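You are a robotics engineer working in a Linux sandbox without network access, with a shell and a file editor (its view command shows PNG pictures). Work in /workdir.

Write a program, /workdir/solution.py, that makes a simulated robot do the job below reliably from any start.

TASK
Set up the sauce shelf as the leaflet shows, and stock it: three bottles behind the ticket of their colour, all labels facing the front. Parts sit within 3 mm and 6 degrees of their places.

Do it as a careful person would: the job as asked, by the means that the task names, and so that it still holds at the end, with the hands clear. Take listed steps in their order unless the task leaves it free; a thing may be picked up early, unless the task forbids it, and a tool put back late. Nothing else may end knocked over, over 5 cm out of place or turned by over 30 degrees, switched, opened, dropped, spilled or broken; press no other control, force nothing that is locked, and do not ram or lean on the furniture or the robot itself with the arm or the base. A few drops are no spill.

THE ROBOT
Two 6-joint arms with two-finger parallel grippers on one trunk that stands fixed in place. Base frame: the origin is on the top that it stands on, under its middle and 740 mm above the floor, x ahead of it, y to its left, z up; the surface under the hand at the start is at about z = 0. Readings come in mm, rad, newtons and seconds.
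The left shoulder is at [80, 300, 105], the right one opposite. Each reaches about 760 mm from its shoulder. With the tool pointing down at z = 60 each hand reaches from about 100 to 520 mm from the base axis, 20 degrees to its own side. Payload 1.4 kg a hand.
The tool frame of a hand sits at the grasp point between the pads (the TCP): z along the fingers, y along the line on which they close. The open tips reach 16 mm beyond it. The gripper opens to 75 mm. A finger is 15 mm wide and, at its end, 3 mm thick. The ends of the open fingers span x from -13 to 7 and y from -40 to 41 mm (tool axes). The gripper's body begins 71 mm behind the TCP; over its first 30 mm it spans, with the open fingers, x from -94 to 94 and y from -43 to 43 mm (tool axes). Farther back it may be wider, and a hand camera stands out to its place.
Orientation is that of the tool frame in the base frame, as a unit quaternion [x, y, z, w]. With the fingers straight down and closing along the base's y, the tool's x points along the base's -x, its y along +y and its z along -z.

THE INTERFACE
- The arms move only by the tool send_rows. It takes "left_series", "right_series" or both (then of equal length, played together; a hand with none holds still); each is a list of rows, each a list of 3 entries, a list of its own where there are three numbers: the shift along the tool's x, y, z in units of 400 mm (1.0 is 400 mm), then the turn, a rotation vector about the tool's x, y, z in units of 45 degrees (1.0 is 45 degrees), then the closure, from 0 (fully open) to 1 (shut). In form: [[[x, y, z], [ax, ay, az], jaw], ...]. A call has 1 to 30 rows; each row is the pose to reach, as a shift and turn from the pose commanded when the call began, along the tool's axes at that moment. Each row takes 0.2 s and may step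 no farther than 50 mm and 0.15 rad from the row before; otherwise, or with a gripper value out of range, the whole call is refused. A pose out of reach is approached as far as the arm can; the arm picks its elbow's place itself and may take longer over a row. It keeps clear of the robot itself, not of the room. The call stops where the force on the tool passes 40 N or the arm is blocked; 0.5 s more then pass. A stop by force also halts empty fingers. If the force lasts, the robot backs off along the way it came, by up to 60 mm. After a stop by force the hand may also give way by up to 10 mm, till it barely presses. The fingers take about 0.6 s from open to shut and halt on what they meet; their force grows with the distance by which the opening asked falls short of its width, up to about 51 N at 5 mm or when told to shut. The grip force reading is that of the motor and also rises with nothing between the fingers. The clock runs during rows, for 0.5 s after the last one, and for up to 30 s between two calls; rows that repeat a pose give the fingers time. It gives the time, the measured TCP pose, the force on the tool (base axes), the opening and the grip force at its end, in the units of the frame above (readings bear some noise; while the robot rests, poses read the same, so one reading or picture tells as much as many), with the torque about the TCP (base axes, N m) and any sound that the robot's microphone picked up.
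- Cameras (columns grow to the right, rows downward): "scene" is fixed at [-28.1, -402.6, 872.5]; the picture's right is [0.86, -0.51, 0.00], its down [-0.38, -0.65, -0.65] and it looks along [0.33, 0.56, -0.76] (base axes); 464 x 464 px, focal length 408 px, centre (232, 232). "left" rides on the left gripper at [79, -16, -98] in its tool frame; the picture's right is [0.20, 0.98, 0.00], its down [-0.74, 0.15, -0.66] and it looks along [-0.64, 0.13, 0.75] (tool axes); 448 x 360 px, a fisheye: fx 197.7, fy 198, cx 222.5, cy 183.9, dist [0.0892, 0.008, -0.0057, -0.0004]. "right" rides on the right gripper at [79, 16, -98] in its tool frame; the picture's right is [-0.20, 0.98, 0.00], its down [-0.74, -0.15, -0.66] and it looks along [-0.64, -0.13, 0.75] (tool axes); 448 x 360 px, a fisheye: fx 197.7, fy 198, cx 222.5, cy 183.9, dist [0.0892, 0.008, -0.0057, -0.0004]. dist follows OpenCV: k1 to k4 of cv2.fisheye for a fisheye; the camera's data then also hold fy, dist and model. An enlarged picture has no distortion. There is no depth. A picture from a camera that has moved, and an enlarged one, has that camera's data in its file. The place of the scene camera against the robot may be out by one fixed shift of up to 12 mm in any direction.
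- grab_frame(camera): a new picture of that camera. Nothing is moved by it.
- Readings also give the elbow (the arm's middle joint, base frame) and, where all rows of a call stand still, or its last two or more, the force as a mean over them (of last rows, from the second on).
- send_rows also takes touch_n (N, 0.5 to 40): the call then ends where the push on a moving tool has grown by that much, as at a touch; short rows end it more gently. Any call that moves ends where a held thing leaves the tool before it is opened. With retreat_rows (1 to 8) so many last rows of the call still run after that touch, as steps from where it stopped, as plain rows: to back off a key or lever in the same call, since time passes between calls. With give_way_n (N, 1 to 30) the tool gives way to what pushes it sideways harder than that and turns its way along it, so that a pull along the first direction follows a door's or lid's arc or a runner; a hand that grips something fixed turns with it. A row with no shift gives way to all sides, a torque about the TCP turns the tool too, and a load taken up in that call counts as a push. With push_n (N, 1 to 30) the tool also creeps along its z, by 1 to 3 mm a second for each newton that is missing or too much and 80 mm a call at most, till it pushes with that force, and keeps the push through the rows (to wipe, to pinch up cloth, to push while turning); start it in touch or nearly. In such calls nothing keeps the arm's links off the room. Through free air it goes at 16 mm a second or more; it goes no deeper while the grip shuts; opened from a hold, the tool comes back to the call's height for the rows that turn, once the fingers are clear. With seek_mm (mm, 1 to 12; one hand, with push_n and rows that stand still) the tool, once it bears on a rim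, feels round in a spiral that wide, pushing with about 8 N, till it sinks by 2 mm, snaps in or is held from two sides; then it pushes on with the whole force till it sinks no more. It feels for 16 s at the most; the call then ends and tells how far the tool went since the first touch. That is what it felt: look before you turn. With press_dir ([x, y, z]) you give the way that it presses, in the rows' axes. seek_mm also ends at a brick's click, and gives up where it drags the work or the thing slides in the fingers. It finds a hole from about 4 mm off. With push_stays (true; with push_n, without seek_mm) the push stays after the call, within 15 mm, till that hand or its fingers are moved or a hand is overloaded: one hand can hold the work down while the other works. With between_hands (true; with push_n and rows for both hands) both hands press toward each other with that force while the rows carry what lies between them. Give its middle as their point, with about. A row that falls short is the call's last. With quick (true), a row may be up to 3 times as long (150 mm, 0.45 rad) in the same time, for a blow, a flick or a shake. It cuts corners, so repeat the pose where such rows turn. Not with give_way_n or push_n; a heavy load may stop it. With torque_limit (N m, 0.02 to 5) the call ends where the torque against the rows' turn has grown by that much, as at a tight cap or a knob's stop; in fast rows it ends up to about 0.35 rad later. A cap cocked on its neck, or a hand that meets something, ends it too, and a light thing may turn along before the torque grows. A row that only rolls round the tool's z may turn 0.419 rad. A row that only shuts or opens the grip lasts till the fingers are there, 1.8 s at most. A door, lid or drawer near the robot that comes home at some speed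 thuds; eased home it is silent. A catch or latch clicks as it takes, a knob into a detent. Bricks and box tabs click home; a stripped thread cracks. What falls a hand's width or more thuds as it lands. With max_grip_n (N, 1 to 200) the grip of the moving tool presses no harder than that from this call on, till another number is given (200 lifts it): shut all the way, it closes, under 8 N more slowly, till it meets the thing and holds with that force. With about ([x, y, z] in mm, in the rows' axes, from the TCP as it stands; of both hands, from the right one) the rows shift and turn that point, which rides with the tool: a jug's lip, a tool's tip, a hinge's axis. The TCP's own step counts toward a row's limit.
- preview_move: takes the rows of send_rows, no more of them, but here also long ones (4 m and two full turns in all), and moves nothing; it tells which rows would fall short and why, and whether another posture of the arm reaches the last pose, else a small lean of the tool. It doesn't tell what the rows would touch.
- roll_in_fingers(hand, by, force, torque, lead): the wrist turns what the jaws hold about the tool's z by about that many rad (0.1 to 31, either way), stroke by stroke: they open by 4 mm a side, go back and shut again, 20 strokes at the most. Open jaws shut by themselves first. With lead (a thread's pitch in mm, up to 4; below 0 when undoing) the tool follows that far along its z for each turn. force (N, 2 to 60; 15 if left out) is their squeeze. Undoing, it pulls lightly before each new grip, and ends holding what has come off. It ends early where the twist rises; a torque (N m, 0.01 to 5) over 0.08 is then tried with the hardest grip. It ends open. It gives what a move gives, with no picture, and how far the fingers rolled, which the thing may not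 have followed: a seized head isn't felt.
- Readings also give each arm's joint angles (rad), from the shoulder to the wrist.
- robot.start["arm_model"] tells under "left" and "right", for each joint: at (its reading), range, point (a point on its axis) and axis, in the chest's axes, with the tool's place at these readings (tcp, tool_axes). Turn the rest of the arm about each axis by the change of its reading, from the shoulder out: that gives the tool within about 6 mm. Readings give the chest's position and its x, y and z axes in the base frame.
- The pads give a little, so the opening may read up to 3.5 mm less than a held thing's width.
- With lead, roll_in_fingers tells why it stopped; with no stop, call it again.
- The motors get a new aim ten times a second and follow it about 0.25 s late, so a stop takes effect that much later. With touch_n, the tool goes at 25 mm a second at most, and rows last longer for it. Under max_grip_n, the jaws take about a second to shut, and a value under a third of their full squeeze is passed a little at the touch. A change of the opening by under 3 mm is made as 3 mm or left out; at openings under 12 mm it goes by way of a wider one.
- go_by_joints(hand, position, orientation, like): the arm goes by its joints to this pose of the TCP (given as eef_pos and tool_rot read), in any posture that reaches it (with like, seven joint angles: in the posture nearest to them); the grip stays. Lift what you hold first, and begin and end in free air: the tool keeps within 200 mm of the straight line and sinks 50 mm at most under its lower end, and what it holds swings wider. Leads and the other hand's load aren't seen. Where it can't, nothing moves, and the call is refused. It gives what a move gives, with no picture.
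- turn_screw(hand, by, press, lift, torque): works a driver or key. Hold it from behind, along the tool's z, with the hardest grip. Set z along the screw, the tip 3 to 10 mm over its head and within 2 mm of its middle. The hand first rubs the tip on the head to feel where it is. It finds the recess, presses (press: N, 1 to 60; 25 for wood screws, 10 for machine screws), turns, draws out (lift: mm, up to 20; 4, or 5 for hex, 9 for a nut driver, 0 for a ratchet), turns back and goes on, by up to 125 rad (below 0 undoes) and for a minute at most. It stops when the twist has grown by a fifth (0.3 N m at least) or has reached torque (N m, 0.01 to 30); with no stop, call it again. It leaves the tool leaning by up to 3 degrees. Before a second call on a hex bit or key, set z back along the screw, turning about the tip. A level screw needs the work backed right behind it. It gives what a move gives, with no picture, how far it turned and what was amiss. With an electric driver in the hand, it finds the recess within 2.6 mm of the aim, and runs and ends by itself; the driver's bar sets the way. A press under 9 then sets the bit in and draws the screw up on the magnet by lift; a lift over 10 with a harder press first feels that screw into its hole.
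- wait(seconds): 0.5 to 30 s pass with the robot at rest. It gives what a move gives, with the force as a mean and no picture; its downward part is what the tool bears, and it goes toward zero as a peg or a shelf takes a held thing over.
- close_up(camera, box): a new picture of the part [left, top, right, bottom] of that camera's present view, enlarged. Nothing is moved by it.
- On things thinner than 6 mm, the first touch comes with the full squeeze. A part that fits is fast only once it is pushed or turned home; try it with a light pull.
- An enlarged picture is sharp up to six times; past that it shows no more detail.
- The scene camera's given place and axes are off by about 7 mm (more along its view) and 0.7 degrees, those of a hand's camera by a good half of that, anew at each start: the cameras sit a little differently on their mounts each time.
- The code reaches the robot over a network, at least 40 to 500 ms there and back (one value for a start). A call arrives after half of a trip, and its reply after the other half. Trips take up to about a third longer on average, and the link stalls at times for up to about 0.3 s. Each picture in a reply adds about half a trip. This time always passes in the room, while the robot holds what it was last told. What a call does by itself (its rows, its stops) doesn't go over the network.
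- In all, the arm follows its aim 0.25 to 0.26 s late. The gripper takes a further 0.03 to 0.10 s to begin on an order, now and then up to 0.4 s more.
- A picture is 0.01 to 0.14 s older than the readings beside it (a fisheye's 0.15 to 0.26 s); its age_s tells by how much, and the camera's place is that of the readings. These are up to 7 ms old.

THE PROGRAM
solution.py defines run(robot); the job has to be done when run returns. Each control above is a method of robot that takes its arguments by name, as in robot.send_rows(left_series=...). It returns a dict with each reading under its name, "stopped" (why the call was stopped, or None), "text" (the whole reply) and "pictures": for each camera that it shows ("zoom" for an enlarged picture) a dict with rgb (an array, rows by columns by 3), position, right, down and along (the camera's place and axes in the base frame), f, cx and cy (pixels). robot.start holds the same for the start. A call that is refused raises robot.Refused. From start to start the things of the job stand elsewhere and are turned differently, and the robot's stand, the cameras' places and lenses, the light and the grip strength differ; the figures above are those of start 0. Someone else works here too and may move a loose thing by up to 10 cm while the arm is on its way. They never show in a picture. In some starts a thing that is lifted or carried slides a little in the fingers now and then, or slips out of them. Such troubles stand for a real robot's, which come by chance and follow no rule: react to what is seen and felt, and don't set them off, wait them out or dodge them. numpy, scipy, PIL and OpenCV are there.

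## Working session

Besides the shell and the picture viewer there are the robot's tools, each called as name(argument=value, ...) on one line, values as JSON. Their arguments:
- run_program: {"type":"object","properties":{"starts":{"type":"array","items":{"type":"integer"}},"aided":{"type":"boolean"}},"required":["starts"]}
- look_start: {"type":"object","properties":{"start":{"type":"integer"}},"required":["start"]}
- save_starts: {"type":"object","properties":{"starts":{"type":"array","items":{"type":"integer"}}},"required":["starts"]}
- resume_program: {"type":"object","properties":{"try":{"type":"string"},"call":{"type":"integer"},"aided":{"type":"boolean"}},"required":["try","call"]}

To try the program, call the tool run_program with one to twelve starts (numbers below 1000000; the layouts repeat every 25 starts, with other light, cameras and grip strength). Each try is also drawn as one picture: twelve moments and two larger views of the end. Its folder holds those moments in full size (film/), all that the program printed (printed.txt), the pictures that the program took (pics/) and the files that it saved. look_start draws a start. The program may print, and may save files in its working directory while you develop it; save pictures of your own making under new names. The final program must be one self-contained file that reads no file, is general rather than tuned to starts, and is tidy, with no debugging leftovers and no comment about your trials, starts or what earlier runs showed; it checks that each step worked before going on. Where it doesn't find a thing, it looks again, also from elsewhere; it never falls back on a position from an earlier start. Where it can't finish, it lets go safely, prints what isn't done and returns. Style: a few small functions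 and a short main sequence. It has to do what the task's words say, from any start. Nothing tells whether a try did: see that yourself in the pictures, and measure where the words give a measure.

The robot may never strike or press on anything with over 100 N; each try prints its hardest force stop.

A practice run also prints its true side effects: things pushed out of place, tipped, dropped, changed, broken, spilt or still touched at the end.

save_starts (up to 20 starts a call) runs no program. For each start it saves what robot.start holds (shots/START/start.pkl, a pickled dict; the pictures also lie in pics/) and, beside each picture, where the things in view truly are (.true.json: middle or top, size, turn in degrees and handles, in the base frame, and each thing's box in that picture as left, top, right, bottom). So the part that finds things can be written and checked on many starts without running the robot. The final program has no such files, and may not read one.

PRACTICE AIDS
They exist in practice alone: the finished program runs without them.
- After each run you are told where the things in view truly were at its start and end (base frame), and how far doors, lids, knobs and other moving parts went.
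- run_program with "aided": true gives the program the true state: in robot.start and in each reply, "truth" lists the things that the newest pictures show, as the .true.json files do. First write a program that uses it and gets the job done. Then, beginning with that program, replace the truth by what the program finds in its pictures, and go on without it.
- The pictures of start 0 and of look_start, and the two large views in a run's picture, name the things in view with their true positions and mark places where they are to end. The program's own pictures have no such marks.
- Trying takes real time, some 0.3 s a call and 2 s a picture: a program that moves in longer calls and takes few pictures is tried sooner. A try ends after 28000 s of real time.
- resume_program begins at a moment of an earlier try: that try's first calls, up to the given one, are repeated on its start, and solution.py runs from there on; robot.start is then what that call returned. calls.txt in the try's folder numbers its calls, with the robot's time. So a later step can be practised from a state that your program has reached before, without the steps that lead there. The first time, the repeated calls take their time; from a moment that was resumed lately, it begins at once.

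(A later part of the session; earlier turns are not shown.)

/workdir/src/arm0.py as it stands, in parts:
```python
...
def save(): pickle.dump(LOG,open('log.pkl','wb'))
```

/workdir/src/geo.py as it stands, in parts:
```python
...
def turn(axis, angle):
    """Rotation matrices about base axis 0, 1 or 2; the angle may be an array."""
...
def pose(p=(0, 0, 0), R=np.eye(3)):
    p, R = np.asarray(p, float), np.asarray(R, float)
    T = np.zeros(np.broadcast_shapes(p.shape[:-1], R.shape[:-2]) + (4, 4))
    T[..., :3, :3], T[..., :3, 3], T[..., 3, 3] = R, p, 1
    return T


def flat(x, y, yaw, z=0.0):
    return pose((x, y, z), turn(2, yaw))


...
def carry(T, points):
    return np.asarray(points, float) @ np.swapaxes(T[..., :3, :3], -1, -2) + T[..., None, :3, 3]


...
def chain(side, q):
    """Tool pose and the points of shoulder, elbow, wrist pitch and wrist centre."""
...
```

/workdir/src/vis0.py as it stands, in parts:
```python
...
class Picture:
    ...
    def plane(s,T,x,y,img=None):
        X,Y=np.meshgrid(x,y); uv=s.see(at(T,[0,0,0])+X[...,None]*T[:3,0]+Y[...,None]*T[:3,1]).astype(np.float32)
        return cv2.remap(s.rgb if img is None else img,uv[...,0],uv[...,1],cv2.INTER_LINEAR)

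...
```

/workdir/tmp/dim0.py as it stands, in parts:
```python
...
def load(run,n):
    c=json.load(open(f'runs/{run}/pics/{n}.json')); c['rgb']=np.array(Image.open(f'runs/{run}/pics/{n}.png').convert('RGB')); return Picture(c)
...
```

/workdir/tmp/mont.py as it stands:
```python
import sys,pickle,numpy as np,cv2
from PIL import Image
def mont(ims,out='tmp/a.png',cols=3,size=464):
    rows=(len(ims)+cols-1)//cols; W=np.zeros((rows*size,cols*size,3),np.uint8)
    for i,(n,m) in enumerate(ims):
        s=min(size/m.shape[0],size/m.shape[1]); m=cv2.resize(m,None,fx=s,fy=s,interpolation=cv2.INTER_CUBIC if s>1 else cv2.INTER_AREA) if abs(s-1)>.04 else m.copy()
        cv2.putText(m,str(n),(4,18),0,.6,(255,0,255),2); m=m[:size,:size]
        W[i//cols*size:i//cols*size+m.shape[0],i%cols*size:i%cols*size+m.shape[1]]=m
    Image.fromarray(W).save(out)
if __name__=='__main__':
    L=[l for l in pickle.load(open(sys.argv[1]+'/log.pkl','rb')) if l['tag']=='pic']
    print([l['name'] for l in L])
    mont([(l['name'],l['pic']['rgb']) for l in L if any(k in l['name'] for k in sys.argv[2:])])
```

run_program(starts=[3,7,9,11,12,15,20,22], aided=true)

```text
start 3: the program ran to its end; ended at 126 s after 77 calls; force stops 0; side effects: none; picture: runs/011_start3/film.png
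truly, at the start (base frame, mm): shelf deck middle [377.0, 269.0, 18.0], turned -175.0 degrees; lane divider middle [283.0, 475.0, 48.0], turned 29.0 degrees; lane divider middle [266.0, 505.0, 48.0], turned 29.0 degrees; lane divider middle [250.0, 535.0, 48.0], turned 29.0 degrees; lane divider middle [234.0, 565.0, 48.0], turned 29.0 degrees; front fence middle [217.0, 595.0, 45.0], turned 29.0 degrees; back board middle [176.0, 670.0, 94.0], turned 29.0 degrees; header sign middle [197.0, 631.0, 30.0], turned 29.0 degrees; price ticket middle [219.0, -92.0, 30.0], turned -92.0 degrees; mild sauce bottle middle [305.0, 25.0, 59.0], turned -55.0 degrees; mild sauce bottle middle [387.0, 107.0, 59.0], turned -140.0 degrees; mild sauce bottle middle [462.0, -76.0, 59.0], turned -80.0 degrees; price ticket middle [225.0, 64.0, 30.0], turned -92.0 degrees; medium sauce bottle middle [297.0, -57.0, 59.0], turned -99.0 degrees; medium sauce bottle middle [387.0, 25.0, 59.0], turned -30.0 degrees; medium sauce bottle middle [469.0, 107.0, 59.0], turned -160.0 degrees
truly, at the end (base frame, mm): shelf deck middle [377.0, 269.0, 18.0], turned -175.0 degrees; lane divider middle [283.0, 475.0, 48.0], turned 29.0 degrees; lane divider middle [266.0, 505.0, 48.0], turned 29.0 degrees; lane divider middle [250.0, 535.0, 48.0], turned 29.0 degrees; lane divider middle [234.0, 565.0, 48.0], turned 29.0 degrees; front fence middle [217.0, 595.0, 45.0], turned 29.0 degrees; back board middle [176.0, 670.0, 94.0], turned 29.0 degrees; header sign middle [197.0, 631.0, 30.0], turned 29.0 degrees; price ticket middle [219.0, -92.0, 30.0], turned -92.0 degrees; mild sauce bottle middle [305.0, 25.0, 59.0], turned -55.0 degrees; mild sauce bottle middle [387.0, 107.0, 59.0], turned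 -140.0 degrees; mild sauce bottle middle [462.0, -76.0, 59.0], turned -80.0 degrees; price ticket middle [225.0, 64.0, 30.0], turned -92.0 degrees; medium sauce bottle middle [297.0, -57.0, 59.0], turned -99.0 degrees; medium sauce bottle middle [387.0, 25.0, 59.0], turned -30.0 degrees; medium sauce bottle middle [469.0, 107.0, 59.0], turned -160.0 degrees

start 7: the program ran to its end; ended at 106 s after 76 calls; force stops 0; side effects: none; picture: runs/011_start7/film.png
truly, at the start (base frame, mm): shelf deck middle [358.0, 380.0, 18.0], turned -90.0 degrees; lane divider middle [229.0, 532.0, 48.0], turned 5.0 degrees; lane divider middle [226.0, 566.0, 48.0], turned 5.0 degrees; lane divider middle [224.0, 600.0, 48.0], turned 5.0 degrees; lane divider middle [221.0, 634.0, 48.0], turned 5.0 degrees; front fence middle [218.0, 669.0, 45.0], turned 5.0 degrees; back board middle [211.0, 754.0, 94.0], turned 5.0 degrees; header sign middle [215.0, 710.0, 30.0], turned 5.0 degrees; price ticket middle [111.0, 64.0, 30.0], turned -98.0 degrees; mild sauce bottle middle [305.0, 118.0, 59.0], turned -59.0 degrees; mild sauce bottle middle [387.0, 207.0, 59.0], turned -140.0 degrees; mild sauce bottle middle [472.0, 20.0, 59.0], turned -77.0 degrees; medium sauce bottle middle [306.0, 14.0, 59.0], turned -101.0 degrees; medium sauce bottle middle [390.0, 126.0, 59.0], turned -25.0 degrees; medium sauce bottle middle [486.0, 201.0, 59.0], turned -168.0 degrees; price ticket middle [122.0, 142.0, 30.0], turned -98.0 degrees
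truly, at the end (base frame, mm): shelf deck middle [358.0, 380.0, 18.0], turned -90.0 degrees; lane divider middle [229.0, 532.0, 48.0], turned 5.0 degrees; lane divider middle [226.0, 566.0, 48.0], turned 5.0 degrees; lane divider middle [224.0, 600.0, 48.0], turned 5.0 degrees; lane divider middle [221.0, 634.0, 48.0], turned 5.0 degrees; front fence middle [218.0, 669.0, 45.0], turned 5.0 degrees; back board middle [211.0, 754.0, 94.0], turned 5.0 degrees; header sign middle [215.0, 710.0, 30.0], turned 5.0 degrees; price ticket middle [111.0, 64.0, 30.0], turned -98.0 degrees; mild sauce bottle middle [305.0, 118.0, 59.0], turned -59.0 degrees; mild sauce bottle middle [387.0, 207.0, 59.0], turned -140.0 degrees; mild sauce bottle middle [472.0, 20.0, 59.0], turned -77.0 degrees; medium sauce bottle middle [306.0, 14.0, 59.0], turned -101.0 degrees; medium sauce bottle middle [390.0, 126.0, 59.0], turned -25.0 degrees; medium sauce bottle middle [486.0, 201.0, 59.0], turned -168.0 degrees; price ticket middle [122.0, 142.0, 30.0], turned -98.0 degrees

start 9: the program ran to its end; ended at 113 s after 76 calls; force stops 0; side effects: none; picture: runs/011_start9/film.png
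truly, at the start (base frame, mm): shelf deck middle [295.0, 98.0, 18.0], turned -93.0 degrees; lane divider middle [277.0, 280.0, 48.0], turned -14.0 degrees; lane divider middle [285.0, 313.0, 48.0], turned -14.0 degrees; lane divider middle [293.0, 346.0, 48.0], turned -14.0 degrees; lane divider middle [302.0, 379.0, 48.0], turned -14.0 degrees; front fence middle [310.0, 413.0, 45.0], turned -14.0 degrees; back board middle [331.0, 496.0, 94.0], turned -14.0 degrees; header sign middle [320.0, 453.0, 30.0], turned -14.0 degrees; price ticket middle [113.0, -177.0, 30.0], turned -89.0 degrees; mild sauce bottle middle [305.0, -175.0, 59.0], turned -55.0 degrees; mild sauce bottle middle [387.0, -93.0, 59.0], turned -140.0 degrees; mild sauce bottle middle [522.0, -257.0, 59.0], turned -84.0 degrees; price ticket middle [110.0, -22.0, 30.0], turned -89.0 degrees; medium sauce bottle middle [300.0, -260.0, 59.0], turned -112.0 degrees; medium sauce bottle middle [387.0, -175.0, 59.0], turned -30.0 degrees; medium sauce bottle middle [476.0, -96.0, 59.0], turned -162.0 degrees
truly, at the end (base frame, mm): shelf deck middle [295.0, 98.0, 18.0], turned -93.0 degrees; lane divider middle [277.0, 280.0, 48.0], turned -14.0 degrees; lane divider middle [285.0, 313.0, 48.0], turned -14.0 degrees; lane divider middle [293.0, 346.0, 48.0], turned -14.0 degrees; lane divider middle [302.0, 379.0, 48.0], turned -14.0 degrees; front fence middle [310.0, 413.0, 45.0], turned -14.0 degrees; back board middle [331.0, 496.0, 94.0], turned -14.0 degrees; header sign middle [320.0, 453.0, 30.0], turned -14.0 degrees; price ticket middle [113.0, -177.0, 30.0], turned -89.0 degrees; mild sauce bottle middle [305.0, -175.0, 59.0], turned -55.0 degrees; mild sauce bottle middle [387.0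, -93.0, 59.0], turned -140.0 degrees; mild sauce bottle middle [522.0, -257.0, 59.0], turned -84.0 degrees; price ticket middle [110.0, -22.0, 30.0], turned -89.0 degrees; medium sauce bottle middle [300.0, -260.0, 59.0], turned -112.0 degrees; medium sauce bottle middle [387.0, -175.0, 59.0], turned -30.0 degrees; medium sauce bottle middle [476.0, -96.0, 59.0], turned -162.0 degrees

start 11: the program ran to its end; ended at 98 s after 77 calls; force stops 0; side effects: none; picture: runs/011_start11/film.png
truly, at the start (base frame, mm): shelf deck middle [256.0, 90.0, 18.0], turned -89.0 degrees; lane divider middle [268.0, 300.0, 48.0], turned 9.0 degrees; lane divider middle [263.0, 333.0, 48.0], turned 9.0 degrees; lane divider middle [257.0, 367.0, 48.0], turned 9.0 degrees; lane divider middle [252.0, 400.0, 48.0], turned 9.0 degrees; front fence middle [246.0, 435.0, 45.0], turned 9.0 degrees; back board middle [232.0, 519.0, 94.0], turned 9.0 degrees; header sign middle [239.0, 476.0, 30.0], turned 9.0 degrees; price ticket middle [113.0, -152.0, 30.0], turned -91.0 degrees; mild sauce bottle middle [255.0, -175.0, 59.0], turned -55.0 degrees; mild sauce bottle middle [337.0, -93.0, 59.0], turned -140.0 degrees; mild sauce bottle middle [435.0, -263.0, 59.0], turned -108.0 degrees; price ticket middle [115.0, 4.0, 30.0], turned -91.0 degrees; medium sauce bottle middle [250.0, -258.0, 59.0], turned -118.0 degrees; medium sauce bottle middle [337.0, -175.0, 59.0], turned -30.0 degrees; medium sauce bottle middle [426.0, -86.0, 59.0], turned -161.0 degrees
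truly, at the end (base frame, mm): shelf deck middle [256.0, 90.0, 18.0], turned -89.0 degrees; lane divider middle [268.0, 300.0, 48.0], turned 9.0 degrees; lane divider middle [263.0, 333.0, 48.0], turned 9.0 degrees; lane divider middle [257.0, 367.0, 48.0], turned 9.0 degrees; lane divider middle [252.0, 400.0, 48.0], turned 9.0 degrees; front fence middle [246.0, 435.0, 45.0], turned 9.0 degrees; back board middle [232.0, 519.0, 94.0], turned 9.0 degrees; header sign middle [239.0, 476.0, 30.0], turned 9.0 degrees; price ticket middle [113.0, -152.0, 30.0], turned -91.0 degrees; mild sauce bottle middle [255.0, -175.0, 59.0], turned -55.0 degrees; mild sauce bottle middle [337.0, -93.0, 59.0], turned -140.0 degrees; mild sauce bottle middle [435.0, -263.0, 59.0], turned -108.0 degrees; price ticket middle [115.0, 4.0, 30.0], turned -91.0 degrees; medium sauce bottle middle [250.0, -258.0, 59.0], turned -118.0 degrees; medium sauce bottle middle [337.0, -175.0, 59.0], turned -30.0 degrees; medium sauce bottle middle [426.0, -86.0, 59.0], turned -161.0 degrees

start 12: the program ran to its end; ended at 113 s after 77 calls; force stops 0; side effects: none; picture: runs/011_start12/film.png
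truly, at the start (base frame, mm): shelf deck middle [358.0, 175.0, 18.0], turned -86.0 degrees; lane divider middle [305.0, 388.0, 48.0], turned -19.0 degrees; lane divider middle [316.0, 420.0, 48.0], turned -19.0 degrees; lane divider middle [327.0, 452.0, 48.0], turned -19.0 degrees; lane divider middle [337.0, 484.0, 48.0], turned -19.0 degrees; front fence middle [349.0, 517.0, 45.0], turned -19.0 degrees; back board middle [376.0, 598.0, 94.0], turned -19.0 degrees; header sign middle [362.0, 556.0, 30.0], turned -19.0 degrees; price ticket middle [100.0, -44.0, 30.0], turned -127.0 degrees; mild sauce bottle middle [305.0, -75.0, 59.0], turned -55.0 degrees; mild sauce bottle middle [387.0, 7.0, 59.0], turned -140.0 degrees; mild sauce bottle middle [586.0, -139.0, 59.0], turned -80.0 degrees; price ticket middle [193.0, 81.0, 30.0], turned -127.0 degrees; medium sauce bottle middle [305.0, -169.0, 59.0], turned -119.0 degrees; medium sauce bottle middle [387.0, -75.0, 59.0], turned -30.0 degrees; medium sauce bottle middle [475.0, 7.0, 59.0], turned -154.0 degrees
truly, at the end (base frame, mm): shelf deck middle [358.0, 175.0, 18.0], turned -86.0 degrees; lane divider middle [305.0, 388.0, 48.0], turned -19.0 degrees; lane divider middle [316.0, 420.0, 48.0], turned -19.0 degrees; lane divider middle [327.0, 452.0, 48.0], turned -19.0 degrees; lane divider middle [337.0, 484.0, 48.0], turned -19.0 degrees; front fence middle [349.0, 517.0, 45.0], turned -19.0 degrees; back board middle [376.0, 598.0, 94.0], turned -19.0 degrees; header sign middle [362.0, 556.0, 30.0], turned -19.0 degrees; price ticket middle [100.0, -44.0, 30.0], turned -127.0 degrees; mild sauce bottle middle [305.0, -75.0, 59.0], turned -55.0 degrees; mild sauce bottle middle [387.0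, 7.0, 59.0], turned -140.0 degrees; mild sauce bottle middle [586.0, -139.0, 59.0], turned -80.0 degrees; price ticket middle [193.0, 81.0, 30.0], turned -127.0 degrees; medium sauce bottle middle [305.0, -169.0, 59.0], turned -119.0 degrees; medium sauce bottle middle [387.0, -75.0, 59.0], turned -30.0 degrees; medium sauce bottle middle [475.0, 7.0, 59.0], turned -154.0 degrees
STOP None ['chest position: [-0.0, -0.0, 105.1]', 'chest axes: [[1.0, 0.0, 0.0], [0.0, 1.0, 0.0], [0.0, 0.0, 1.0]]']

start 15: the program ran to its end; ended at 99 s after 77 calls; force stops 0; side effects: none; picture: runs/011_start15/film.png
truly, at the start (base frame, mm): shelf deck middle [346.0, 179.0, 18.0], turned 93.0 degrees; lane divider middle [250.0, 375.0, 48.0], turned -16.0 degrees; lane divider middle [260.0, 408.0, 48.0], turned -16.0 degrees; lane divider middle [269.0, 440.0, 48.0], turned -16.0 degrees; lane divider middle [278.0, 473.0, 48.0], turned -16.0 degrees; front fence middle [288.0, 507.0, 45.0], turned -16.0 degrees; back board middle [311.0, 588.0, 94.0], turned -16.0 degrees; header sign middle [299.0, 546.0, 30.0], turned -16.0 degrees; price ticket middle [190.0, -179.0, 30.0], turned -91.0 degrees; mild sauce bottle middle [305.0, -75.0, 59.0], turned -55.0 degrees; mild sauce bottle middle [387.0, 7.0, 59.0], turned -140.0 degrees; mild sauce bottle middle [533.0, -177.0, 59.0], turned -79.0 degrees; price ticket middle [192.0, -23.0, 30.0], turned -91.0 degrees; medium sauce bottle middle [304.0, -183.0, 59.0], turned -107.0 degrees; medium sauce bottle middle [387.0, -75.0, 59.0], turned -30.0 degrees; medium sauce bottle middle [469.0, 7.0, 59.0], turned -160.0 degrees
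truly, at the end (base frame, mm): shelf deck middle [346.0, 179.0, 18.0], turned 93.0 degrees; lane divider middle [250.0, 375.0, 48.0], turned -16.0 degrees; lane divider middle [260.0, 408.0, 48.0], turned -16.0 degrees; lane divider middle [269.0, 440.0, 48.0], turned -16.0 degrees; lane divider middle [278.0, 473.0, 48.0], turned -16.0 degrees; front fence middle [288.0, 507.0, 45.0], turned -16.0 degrees; back board middle [311.0, 588.0, 94.0], turned -16.0 degrees; header sign middle [299.0, 546.0, 30.0], turned -16.0 degrees; price ticket middle [190.0, -179.0, 30.0], turned -91.0 degrees; mild sauce bottle middle [305.0, -75.0, 59.0], turned -55.0 degrees; mild sauce bottle middle [387.0, 7.0, 59.0], turned -140.0 degrees; mild sauce bottle middle [533.0, -177.0, 59.0], turned -79.0 degrees; price ticket middle [192.0, -23.0, 30.0], turned -91.0 degrees; medium sauce bottle middle [304.0, -183.0, 59.0], turned -107.0 degrees; medium sauce bottle middle [387.0, -75.0, 59.0], turned -30.0 degrees; medium sauce bottle middle [469.0, 7.0, 59.0], turned -160.0 degrees
STOP None ['chest axes: [[1.0, 0.0, 0.0], [0.0, 1.0, 0.0], [0.0, 0.0, 1.0]]', 'head pan, tilt: [0.382, 1.129]']

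start 20: the program ran to its end; ended at 101 s after 77 calls; force stops 0; side effects: none; picture: runs/011_start20/film.png
truly, at the start (base frame, mm): shelf deck middle [302.0, 196.0, 18.0], turned -83.0 degrees; lane divider middle [324.0, 383.0, 48.0], turned -16.0 degrees; lane divider middle [333.0, 415.0, 48.0], turned -16.0 degrees; lane divider middle [342.0, 448.0, 48.0], turned -16.0 degrees; lane divider middle [351.0, 481.0, 48.0], turned -16.0 degrees; front fence middle [361.0, 514.0, 45.0], turned -16.0 degrees; back board middle [384.0, 596.0, 94.0], turned -16.0 degrees; header sign middle [372.0, 554.0, 30.0], turned -16.0 degrees; price ticket middle [159.0, -181.0, 30.0], turned -105.0 degrees; mild sauce bottle middle [305.0, -75.0, 59.0], turned -55.0 degrees; mild sauce bottle middle [387.0, 7.0, 59.0], turned -140.0 degrees; mild sauce bottle middle [564.0, -121.0, 59.0], turned -94.0 degrees; price ticket middle [200.0, -30.0, 30.0], turned -105.0 degrees; medium sauce bottle middle [307.0, -197.0, 59.0], turned -110.0 degrees; medium sauce bottle middle [387.0, -75.0, 59.0], turned -30.0 degrees; medium sauce bottle middle [481.0, 24.0, 59.0], turned -146.0 degrees
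truly, at the end (base frame, mm): shelf deck middle [302.0, 196.0, 18.0], turned -83.0 degrees; lane divider middle [324.0, 383.0, 48.0], turned -16.0 degrees; lane divider middle [333.0, 415.0, 48.0], turned -16.0 degrees; lane divider middle [342.0, 448.0, 48.0], turned -16.0 degrees; lane divider middle [351.0, 481.0, 48.0], turned -16.0 degrees; front fence middle [361.0, 514.0, 45.0], turned -16.0 degrees; back board middle [384.0, 596.0, 94.0], turned -16.0 degrees; header sign middle [372.0, 554.0, 30.0], turned -16.0 degrees; price ticket middle [159.0, -181.0, 30.0], turned -105.0 degrees; mild sauce bottle middle [305.0, -75.0, 59.0], turned -55.0 degrees; mild sauce bottle middle [387.0, 7.0, 59.0], turned -140.0 degrees; mild sauce bottle middle [564.0, -121.0, 59.0], turned -94.0 degrees; price ticket middle [200.0, -30.0, 30.0], turned -105.0 degrees; medium sauce bottle middle [307.0, -197.0, 59.0], turned -110.0 degrees; medium sauce bottle middle [387.0, -75.0, 59.0], turned -30.0 degrees; medium sauce bottle middle [481.0, 24.0, 59.0], turned -146.0 degrees

start 22: the program ran to its end; ended at 101 s after 76 calls; force stops 0; side effects: none; picture: runs/011_start22/film.png
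truly, at the start (base frame, mm): shelf deck middle [279.0, 294.0, 18.0], turned 97.0 degrees; lane divider middle [191.0, 494.0, 48.0], turned -25.0 degrees; lane divider middle [206.0, 525.0, 48.0], turned -25.0 degrees; lane divider middle [220.0, 556.0, 48.0], turned -25.0 degrees; lane divider middle [234.0, 587.0, 48.0], turned -25.0 degrees; front fence middle [249.0, 619.0, 45.0], turned -25.0 degrees; back board middle [285.0, 696.0, 94.0], turned -25.0 degrees; header sign middle [266.0, 656.0, 30.0], turned -25.0 degrees; price ticket middle [213.0, -81.0, 30.0], turned -89.0 degrees; mild sauce bottle middle [305.0, 25.0, 59.0], turned -55.0 degrees; mild sauce bottle middle [466.0, 217.0, 59.0], turned -138.0 degrees; mild sauce bottle middle [492.0, -96.0, 59.0], turned -52.0 degrees; price ticket middle [210.0, 75.0, 30.0], turned -89.0 degrees; medium sauce bottle middle [298.0, -59.0, 59.0], turned -117.0 degrees; medium sauce bottle middle [389.0, 27.0, 59.0], turned -15.0 degrees; medium sauce bottle middle [464.0, 120.0, 59.0], turned -167.0 degrees
truly, at the end (base frame, mm): shelf deck middle [279.0, 294.0, 18.0], turned 97.0 degrees; lane divider middle [191.0, 494.0, 48.0], turned -25.0 degrees; lane divider middle [206.0, 525.0, 48.0], turned -25.0 degrees; lane divider middle [220.0, 556.0, 48.0], turned -25.0 degrees; lane divider middle [234.0, 587.0, 48.0], turned -25.0 degrees; front fence middle [249.0, 619.0, 45.0], turned -25.0 degrees; back board middle [285.0, 696.0, 94.0], turned -25.0 degrees; header sign middle [266.0, 656.0, 30.0], turned -25.0 degrees; price ticket middle [213.0, -81.0, 30.0], turned -89.0 degrees; mild sauce bottle middle [305.0, 25.0, 59.0], turned -55.0 degrees; mild sauce bottle middle [466.0, 217.0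, 59.0], turned -138.0 degrees; mild sauce bottle middle [492.0, -96.0, 59.0], turned -52.0 degrees; price ticket middle [210.0, 75.0, 30.0], turned -89.0 degrees; medium sauce bottle middle [298.0, -59.0, 59.0], turned -117.0 degrees; medium sauce bottle middle [389.0, 27.0, 59.0], turned -15.0 degrees; medium sauce bottle middle [464.0, 120.0, 59.0], turned -167.0 degrees
STOP None ['chest position: [0.0, 0.1, 104.8]', 'chest axes: [[1.0, 0.0, 0.0], [0.0, 1.0, 0.0], [0.0, 0.0, 1.0]]']
```

```bash
cd /workdir && python3 tmp/mont.py runs/011_start12 s >/dev/null; python3 - <<'E'
import pickle,sys
sys.path.insert(0,'tmp'); from mont import *
L=pickle.load(open('runs/011_start12/log.pkl','rb'))
P=[l for l in L if l['tag']=='pic']
mont([(l['name']+l['cam'],l['pic']['rgb']) for l in P if l['name']!='cal']+[(l['name']+l['cam'],l['pic']['rgb']) for l in P if l['name']=='cal'][1::7],cols=4,size=448)
for r in (12,15,22):
  for l in pickle.load(open(f'runs/011_start{r}/log.pkl','rb')):
    if l['tag']=='rows' and 'out of reach' in l['r']['text']: print(r,l['side'],l['q'].round(2),l['r']['text'][:300])
E
```

```text
12 right [ 1.44  0.66  0.76  1.27 -0.56  1.14] clock: 86.4
left_eef_pos: [181.3, 484.0, 281.8]
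left_tool_rot: [-0.458, 0.843, 0.137, 0.248]
left_wrist_force: [1.5, 0.2, 0.7]
left_ft_torque: [0.03, 0.0, 0.01]
left_finger_gap: 74.9
left_grasp_force: 0.1
left_joint angles: [-0.983, -0.358, 0.0, 1.508, 1.417, 1.581, 0.01]
left_elbow: [20.0, 240.1, 3
15 right [ 1.44  0.66  0.75  1.28 -0.52  1.14] clock: 75.3
left_eef_pos: [181.6, 488.8, 282.9]
left_tool_rot: [-0.456, 0.843, 0.138, 0.25]
left_wrist_force: [0.7, 0.4, 0.7]
left_ft_torque: [0.04, -0.02, -0.03]
left_finger_gap: 74.9
left_grasp_force: 0.1
left_joint angles: [-0.995, -0.346, 0.0, 1.497, 1.41, 1.573, -0.005]
left_elbow: [22.1, 242.1
22 right [ 1.44  0.62  0.98  0.95 -0.38  1.31] clock: 76.4
left_eef_pos: [182.3, 489.0, 281.5]
left_tool_rot: [-0.456, 0.843, 0.137, 0.25]
left_wrist_force: [0.3, 1.4, 1.5]
left_ft_torque: [0.03, 0.01, -0.02]
left_finger_gap: 75.0
left_grasp_force: 0.1
left_joint angles: [-0.995, -0.346, 0.0, 1.503, 1.407, 1.573, -0.003]
left_elbow: [21.8, 241.8
```

View /workdir/tmp/a.png

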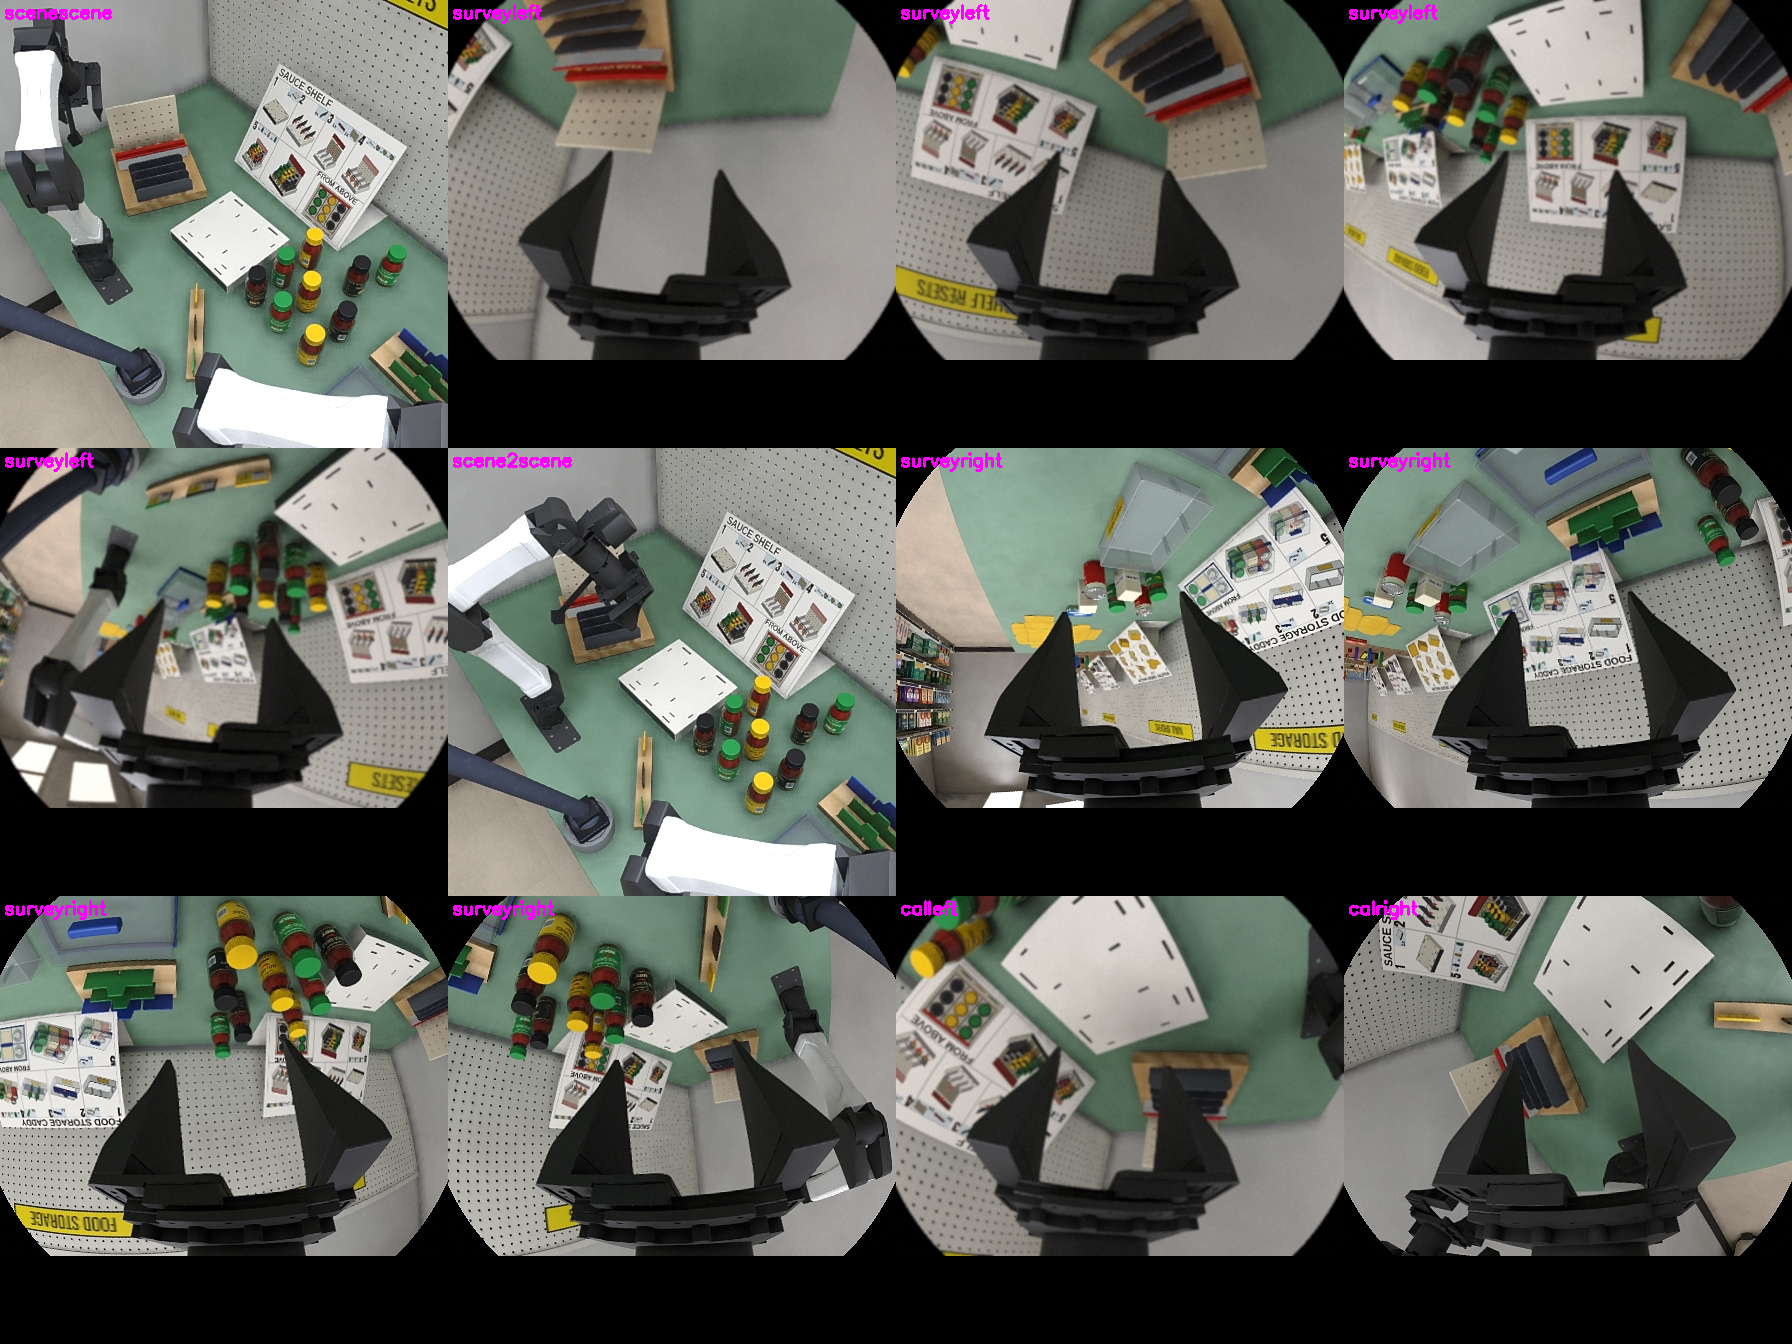

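```bash
cd /workdir && python3 - <<'E'
import pickle,sys
sys.path.insert(0,'tmp'); sys.path.insert(0,'src'); from mont import *; from geo import *
for r in (12,15,22):
  for l in pickle.load(open(f'runs/011_start{r}/log.pkl','rb')):
    if l['tag']=='rows' and 'out of reach' in l['r']['text']: print(r,l['side'],ik(l['side'],l['cmd'])[0].round(2),l['q'].round(2),[x for x in l['r']['text'].split('\n') if 'reach' in x], l['cmd'][:3,3].round(), chain(l['side'],l['q'])[1].round().tolist())
ims=[]
for r in (3,7,9,11,15,20,22):
    P=[l for l in pickle.load(open(f'runs/011_start{r}/log.pkl','rb')) if l['tag']=='pic']
    ims+=[(str(r)+l['name'],l['pic']['rgb']) for l in P if l['name']=='scene']
    if r==15: print(P[0]['r']['text'],P[0]['pic']['position'],P[0]['pic']['along'],P[0]['pic']['f']); e=[l for l in P if l['name']=='scene2'][0]; ims.append(('15b',e['pic']['rgb'])); print(e['pic']['position'],e['pic']['along'])
mont(ims,cols=4,size=464)
E
```

```text
12 right [ 1.47  0.69  0.75  1.26 -0.62  1.16] [ 1.44  0.66  0.76  1.27 -0.56  1.14] ['right hand out of reach, approached as far as the arm can: row 8 (row 8: the arm would meet the other arm; short by 10.0 mm and 0.052 rad)'] [238. 171. 227.] [[63.0, -280.0, 105.0], [84.0, -119.0, 313.0], [115.0, 112.0, 409.0], [119.0, 144.0, 343.0]]
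15 right [ 1.49  0.69  0.75  1.26 -0.62  1.16] [ 1.44  0.66  0.75  1.28 -0.52  1.14] ['right hand out of reach, approached as far as the arm can: row 8 (row 8: the arm would meet the other arm; short by 16.0 mm and 0.087 rad)'] [227. 174. 227.] [[63.0, -280.0, 105.0], [84.0, -120.0, 314.0], [116.0, 111.0, 411.0], [120.0, 142.0, 344.0]]
22 right [ 1.46  0.6   0.99  0.94 -0.41  1.32] [ 1.44  0.62  0.98  0.95 -0.38  1.31] ['right hand out of reach, approached as far as the arm can: row 5 (row 5: the arm would meet the other arm; short by 4.0 mm and 0.017 rad)'] [224. 212. 199.] [[63.0, -280.0, 105.0], [82.0, -128.0, 320.0], [113.0, 116.0, 374.0], [118.0, 157.0, 313.0]]
clock: 6.6
left_eef_pos: [182.9, 488.2, 282.3]
left_tool_rot: [-0.456, 0.844, 0.136, 0.248]
left_wrist_force: [1.9, -2.1, -3.3]
left_ft_torque: [0.04, 0.0, 0.1]
left_finger_gap: 74.9
left_grasp_force: 0.0
left_joint angles: [-0.99, -0.34, 0.0, 1.494, 1.415, 1.576, 0.002]
left_elbow: [23.0, 242.9, 354.1]
right_eef_pos: [399.5, -294.4, 119.8]
right_tool_rot: [0.001, 1.0, 0.004, -0.008]
right_wrist_force: [-0.9, -0.7, -0.3]
right_ft_torque: [-0.02, -0.01, 0.0]
right_finger_gap: 74.9
right_grasp_force: 0.0
right_joint angles: [0.01, 0.454, 0.0, 1.29, 1.414, 1.562, 0.012]
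right_elbow: [196.1, -298.9, 342.1]
left joints allow a turn about the tool's z of: [2.269, -2.269]
chest position: [-0.1, 0.0, 105.1]
chest axes: [[1.0, 0.0, 0.0], [0.0, 1.0, 0.0], [0.0, 0.0, 1.0]]
head pan, tilt: [0.382, 1.129] [-95.3  26.  605.1] [ 0.397   0.16   -0.9038] 207.3
[-95.3  26.  605.1] [ 0.397   0.16   -0.9038]
```

View /workdir/tmp/a.png

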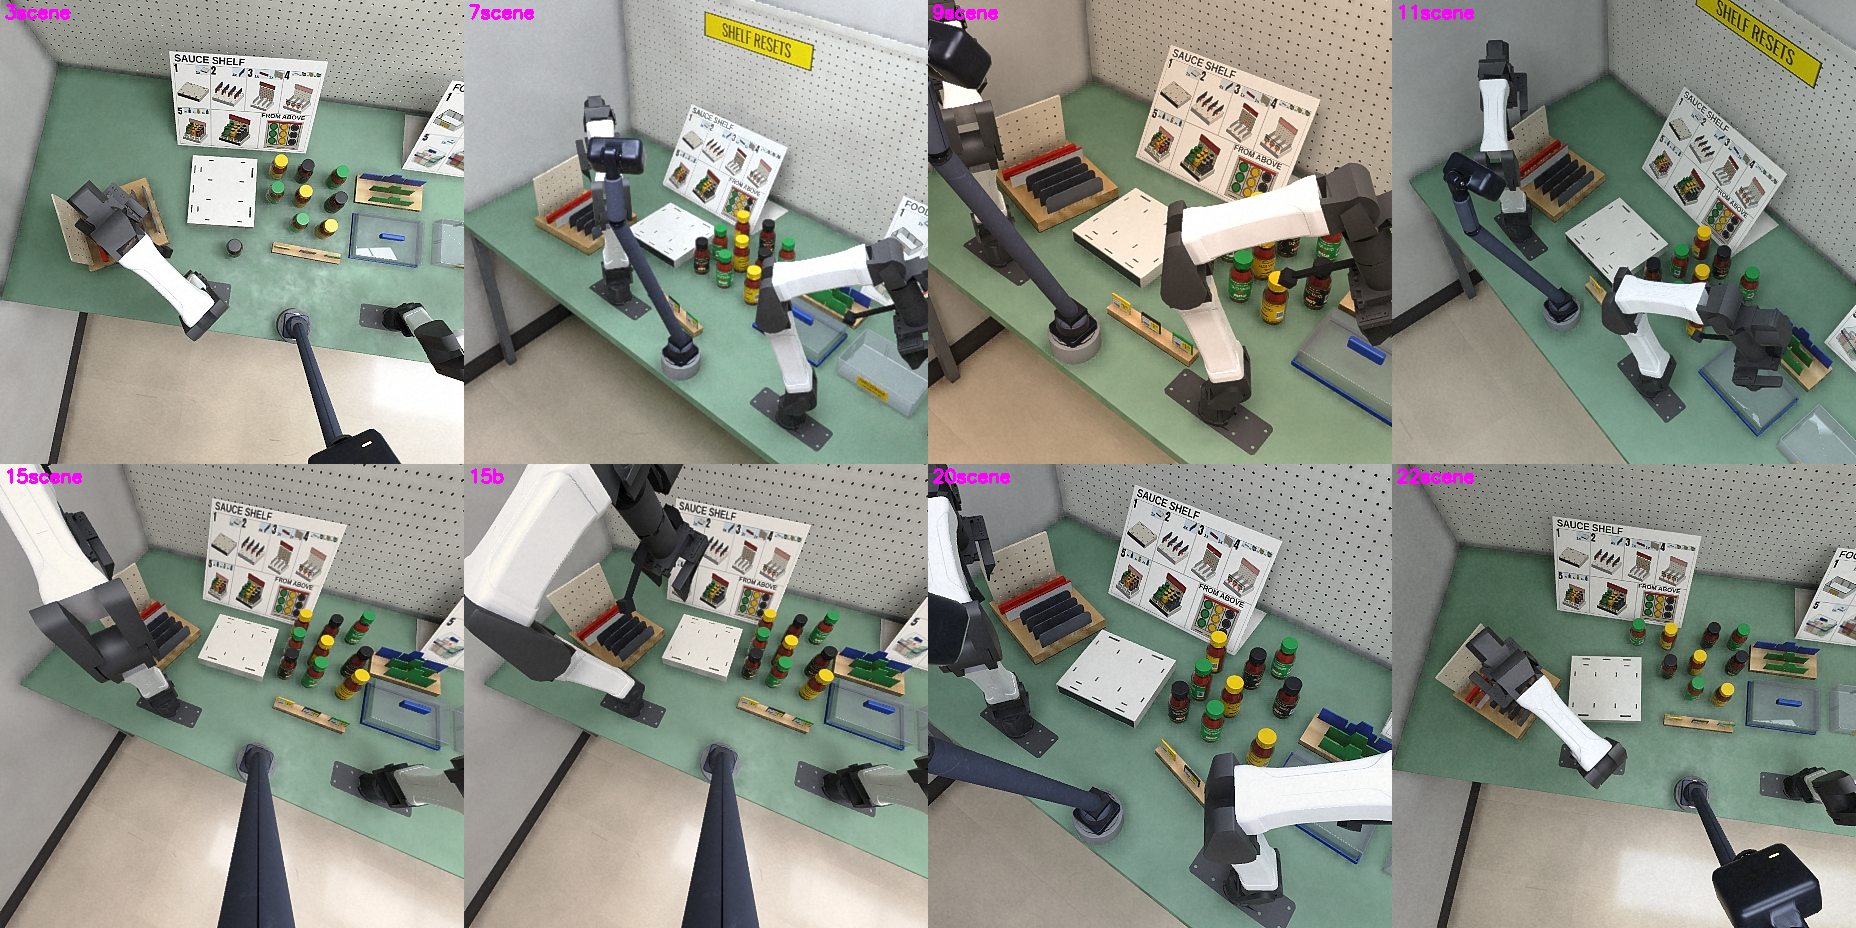

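```bash
cd /workdir && cat > tmp/s2.py <<'E'
import pickle,sys
sys.path.insert(0,'tmp'); sys.path.insert(0,'src'); from mont import *; from vis0 import *
from scipy.optimize import least_squares
C={20:np.array([(1133,485),(1283,535),(1109,600),(1225,662)])-(928,464),22:np.array([(1553,516),(1701,535),(1555,614),(1688,630)])-(1392,464),3:np.array([(169,51),(328,61),(177,145),(310,152)])}
ims=[]
for r in (20,22,3,12,9,15):
    P=[l for l in pickle.load(open(f'runs/011_start{r}/log.pkl','rb')) if l['tag']=='pic']; p=Picture(P[0]['pic'])
    if r in C:
        def f(x):
            T=flat(x[0],x[1],x[2])@pose(R=turn(0,-x[3])); W,L=x[4:]
            return (p.see(carry(T,[(-W/2,0,L),(W/2,0,L),(-W/2,0,0),(W/2,0,0)]))-C[r]).ravel()
        s=least_squares(f,[520,250,-1.57,.3,420,300]); print(r,s.x[:2].round(),np.degrees(s.x[2:4]).round(1),s.x[4:].round(),np.abs(s.fun).max().round(1))
        if r==20:
            T=flat(*s.x[:3])@pose(R=turn(0,np.pi/2-s.x[3])); im=p.plane(T,np.arange(-232,232),np.arange(400,-64,-1.)); Image.fromarray(cv2.resize(im,None,fx=2,fy=2)).save('tmp/b.png')
    im=p.plane(pose(R=turn(2,-np.pi/2)),np.arange(-900,900,3.),np.arange(900,-100,-3.))
    for g in range(0,600,100): im[::4,g]=255
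    for g in range(0,334,100): im[g,::4]=255
    ims.append((r,im))
W=np.vstack([np.hstack([m for _,m in ims[i:i+2]]) for i in(0,2,4)]); Image.fromarray(W).save('tmp/a.png')
E
python3 tmp/s2.py
```

```text
20 [504. 194.] [-88.3  30.4] [397. 321.] 3.5
22 [530. 289.] [-89.4  44.3] [447. 296.] 2.3
3 [531. 240.] [-85.   37.7] [441. 288.] 0.7
```

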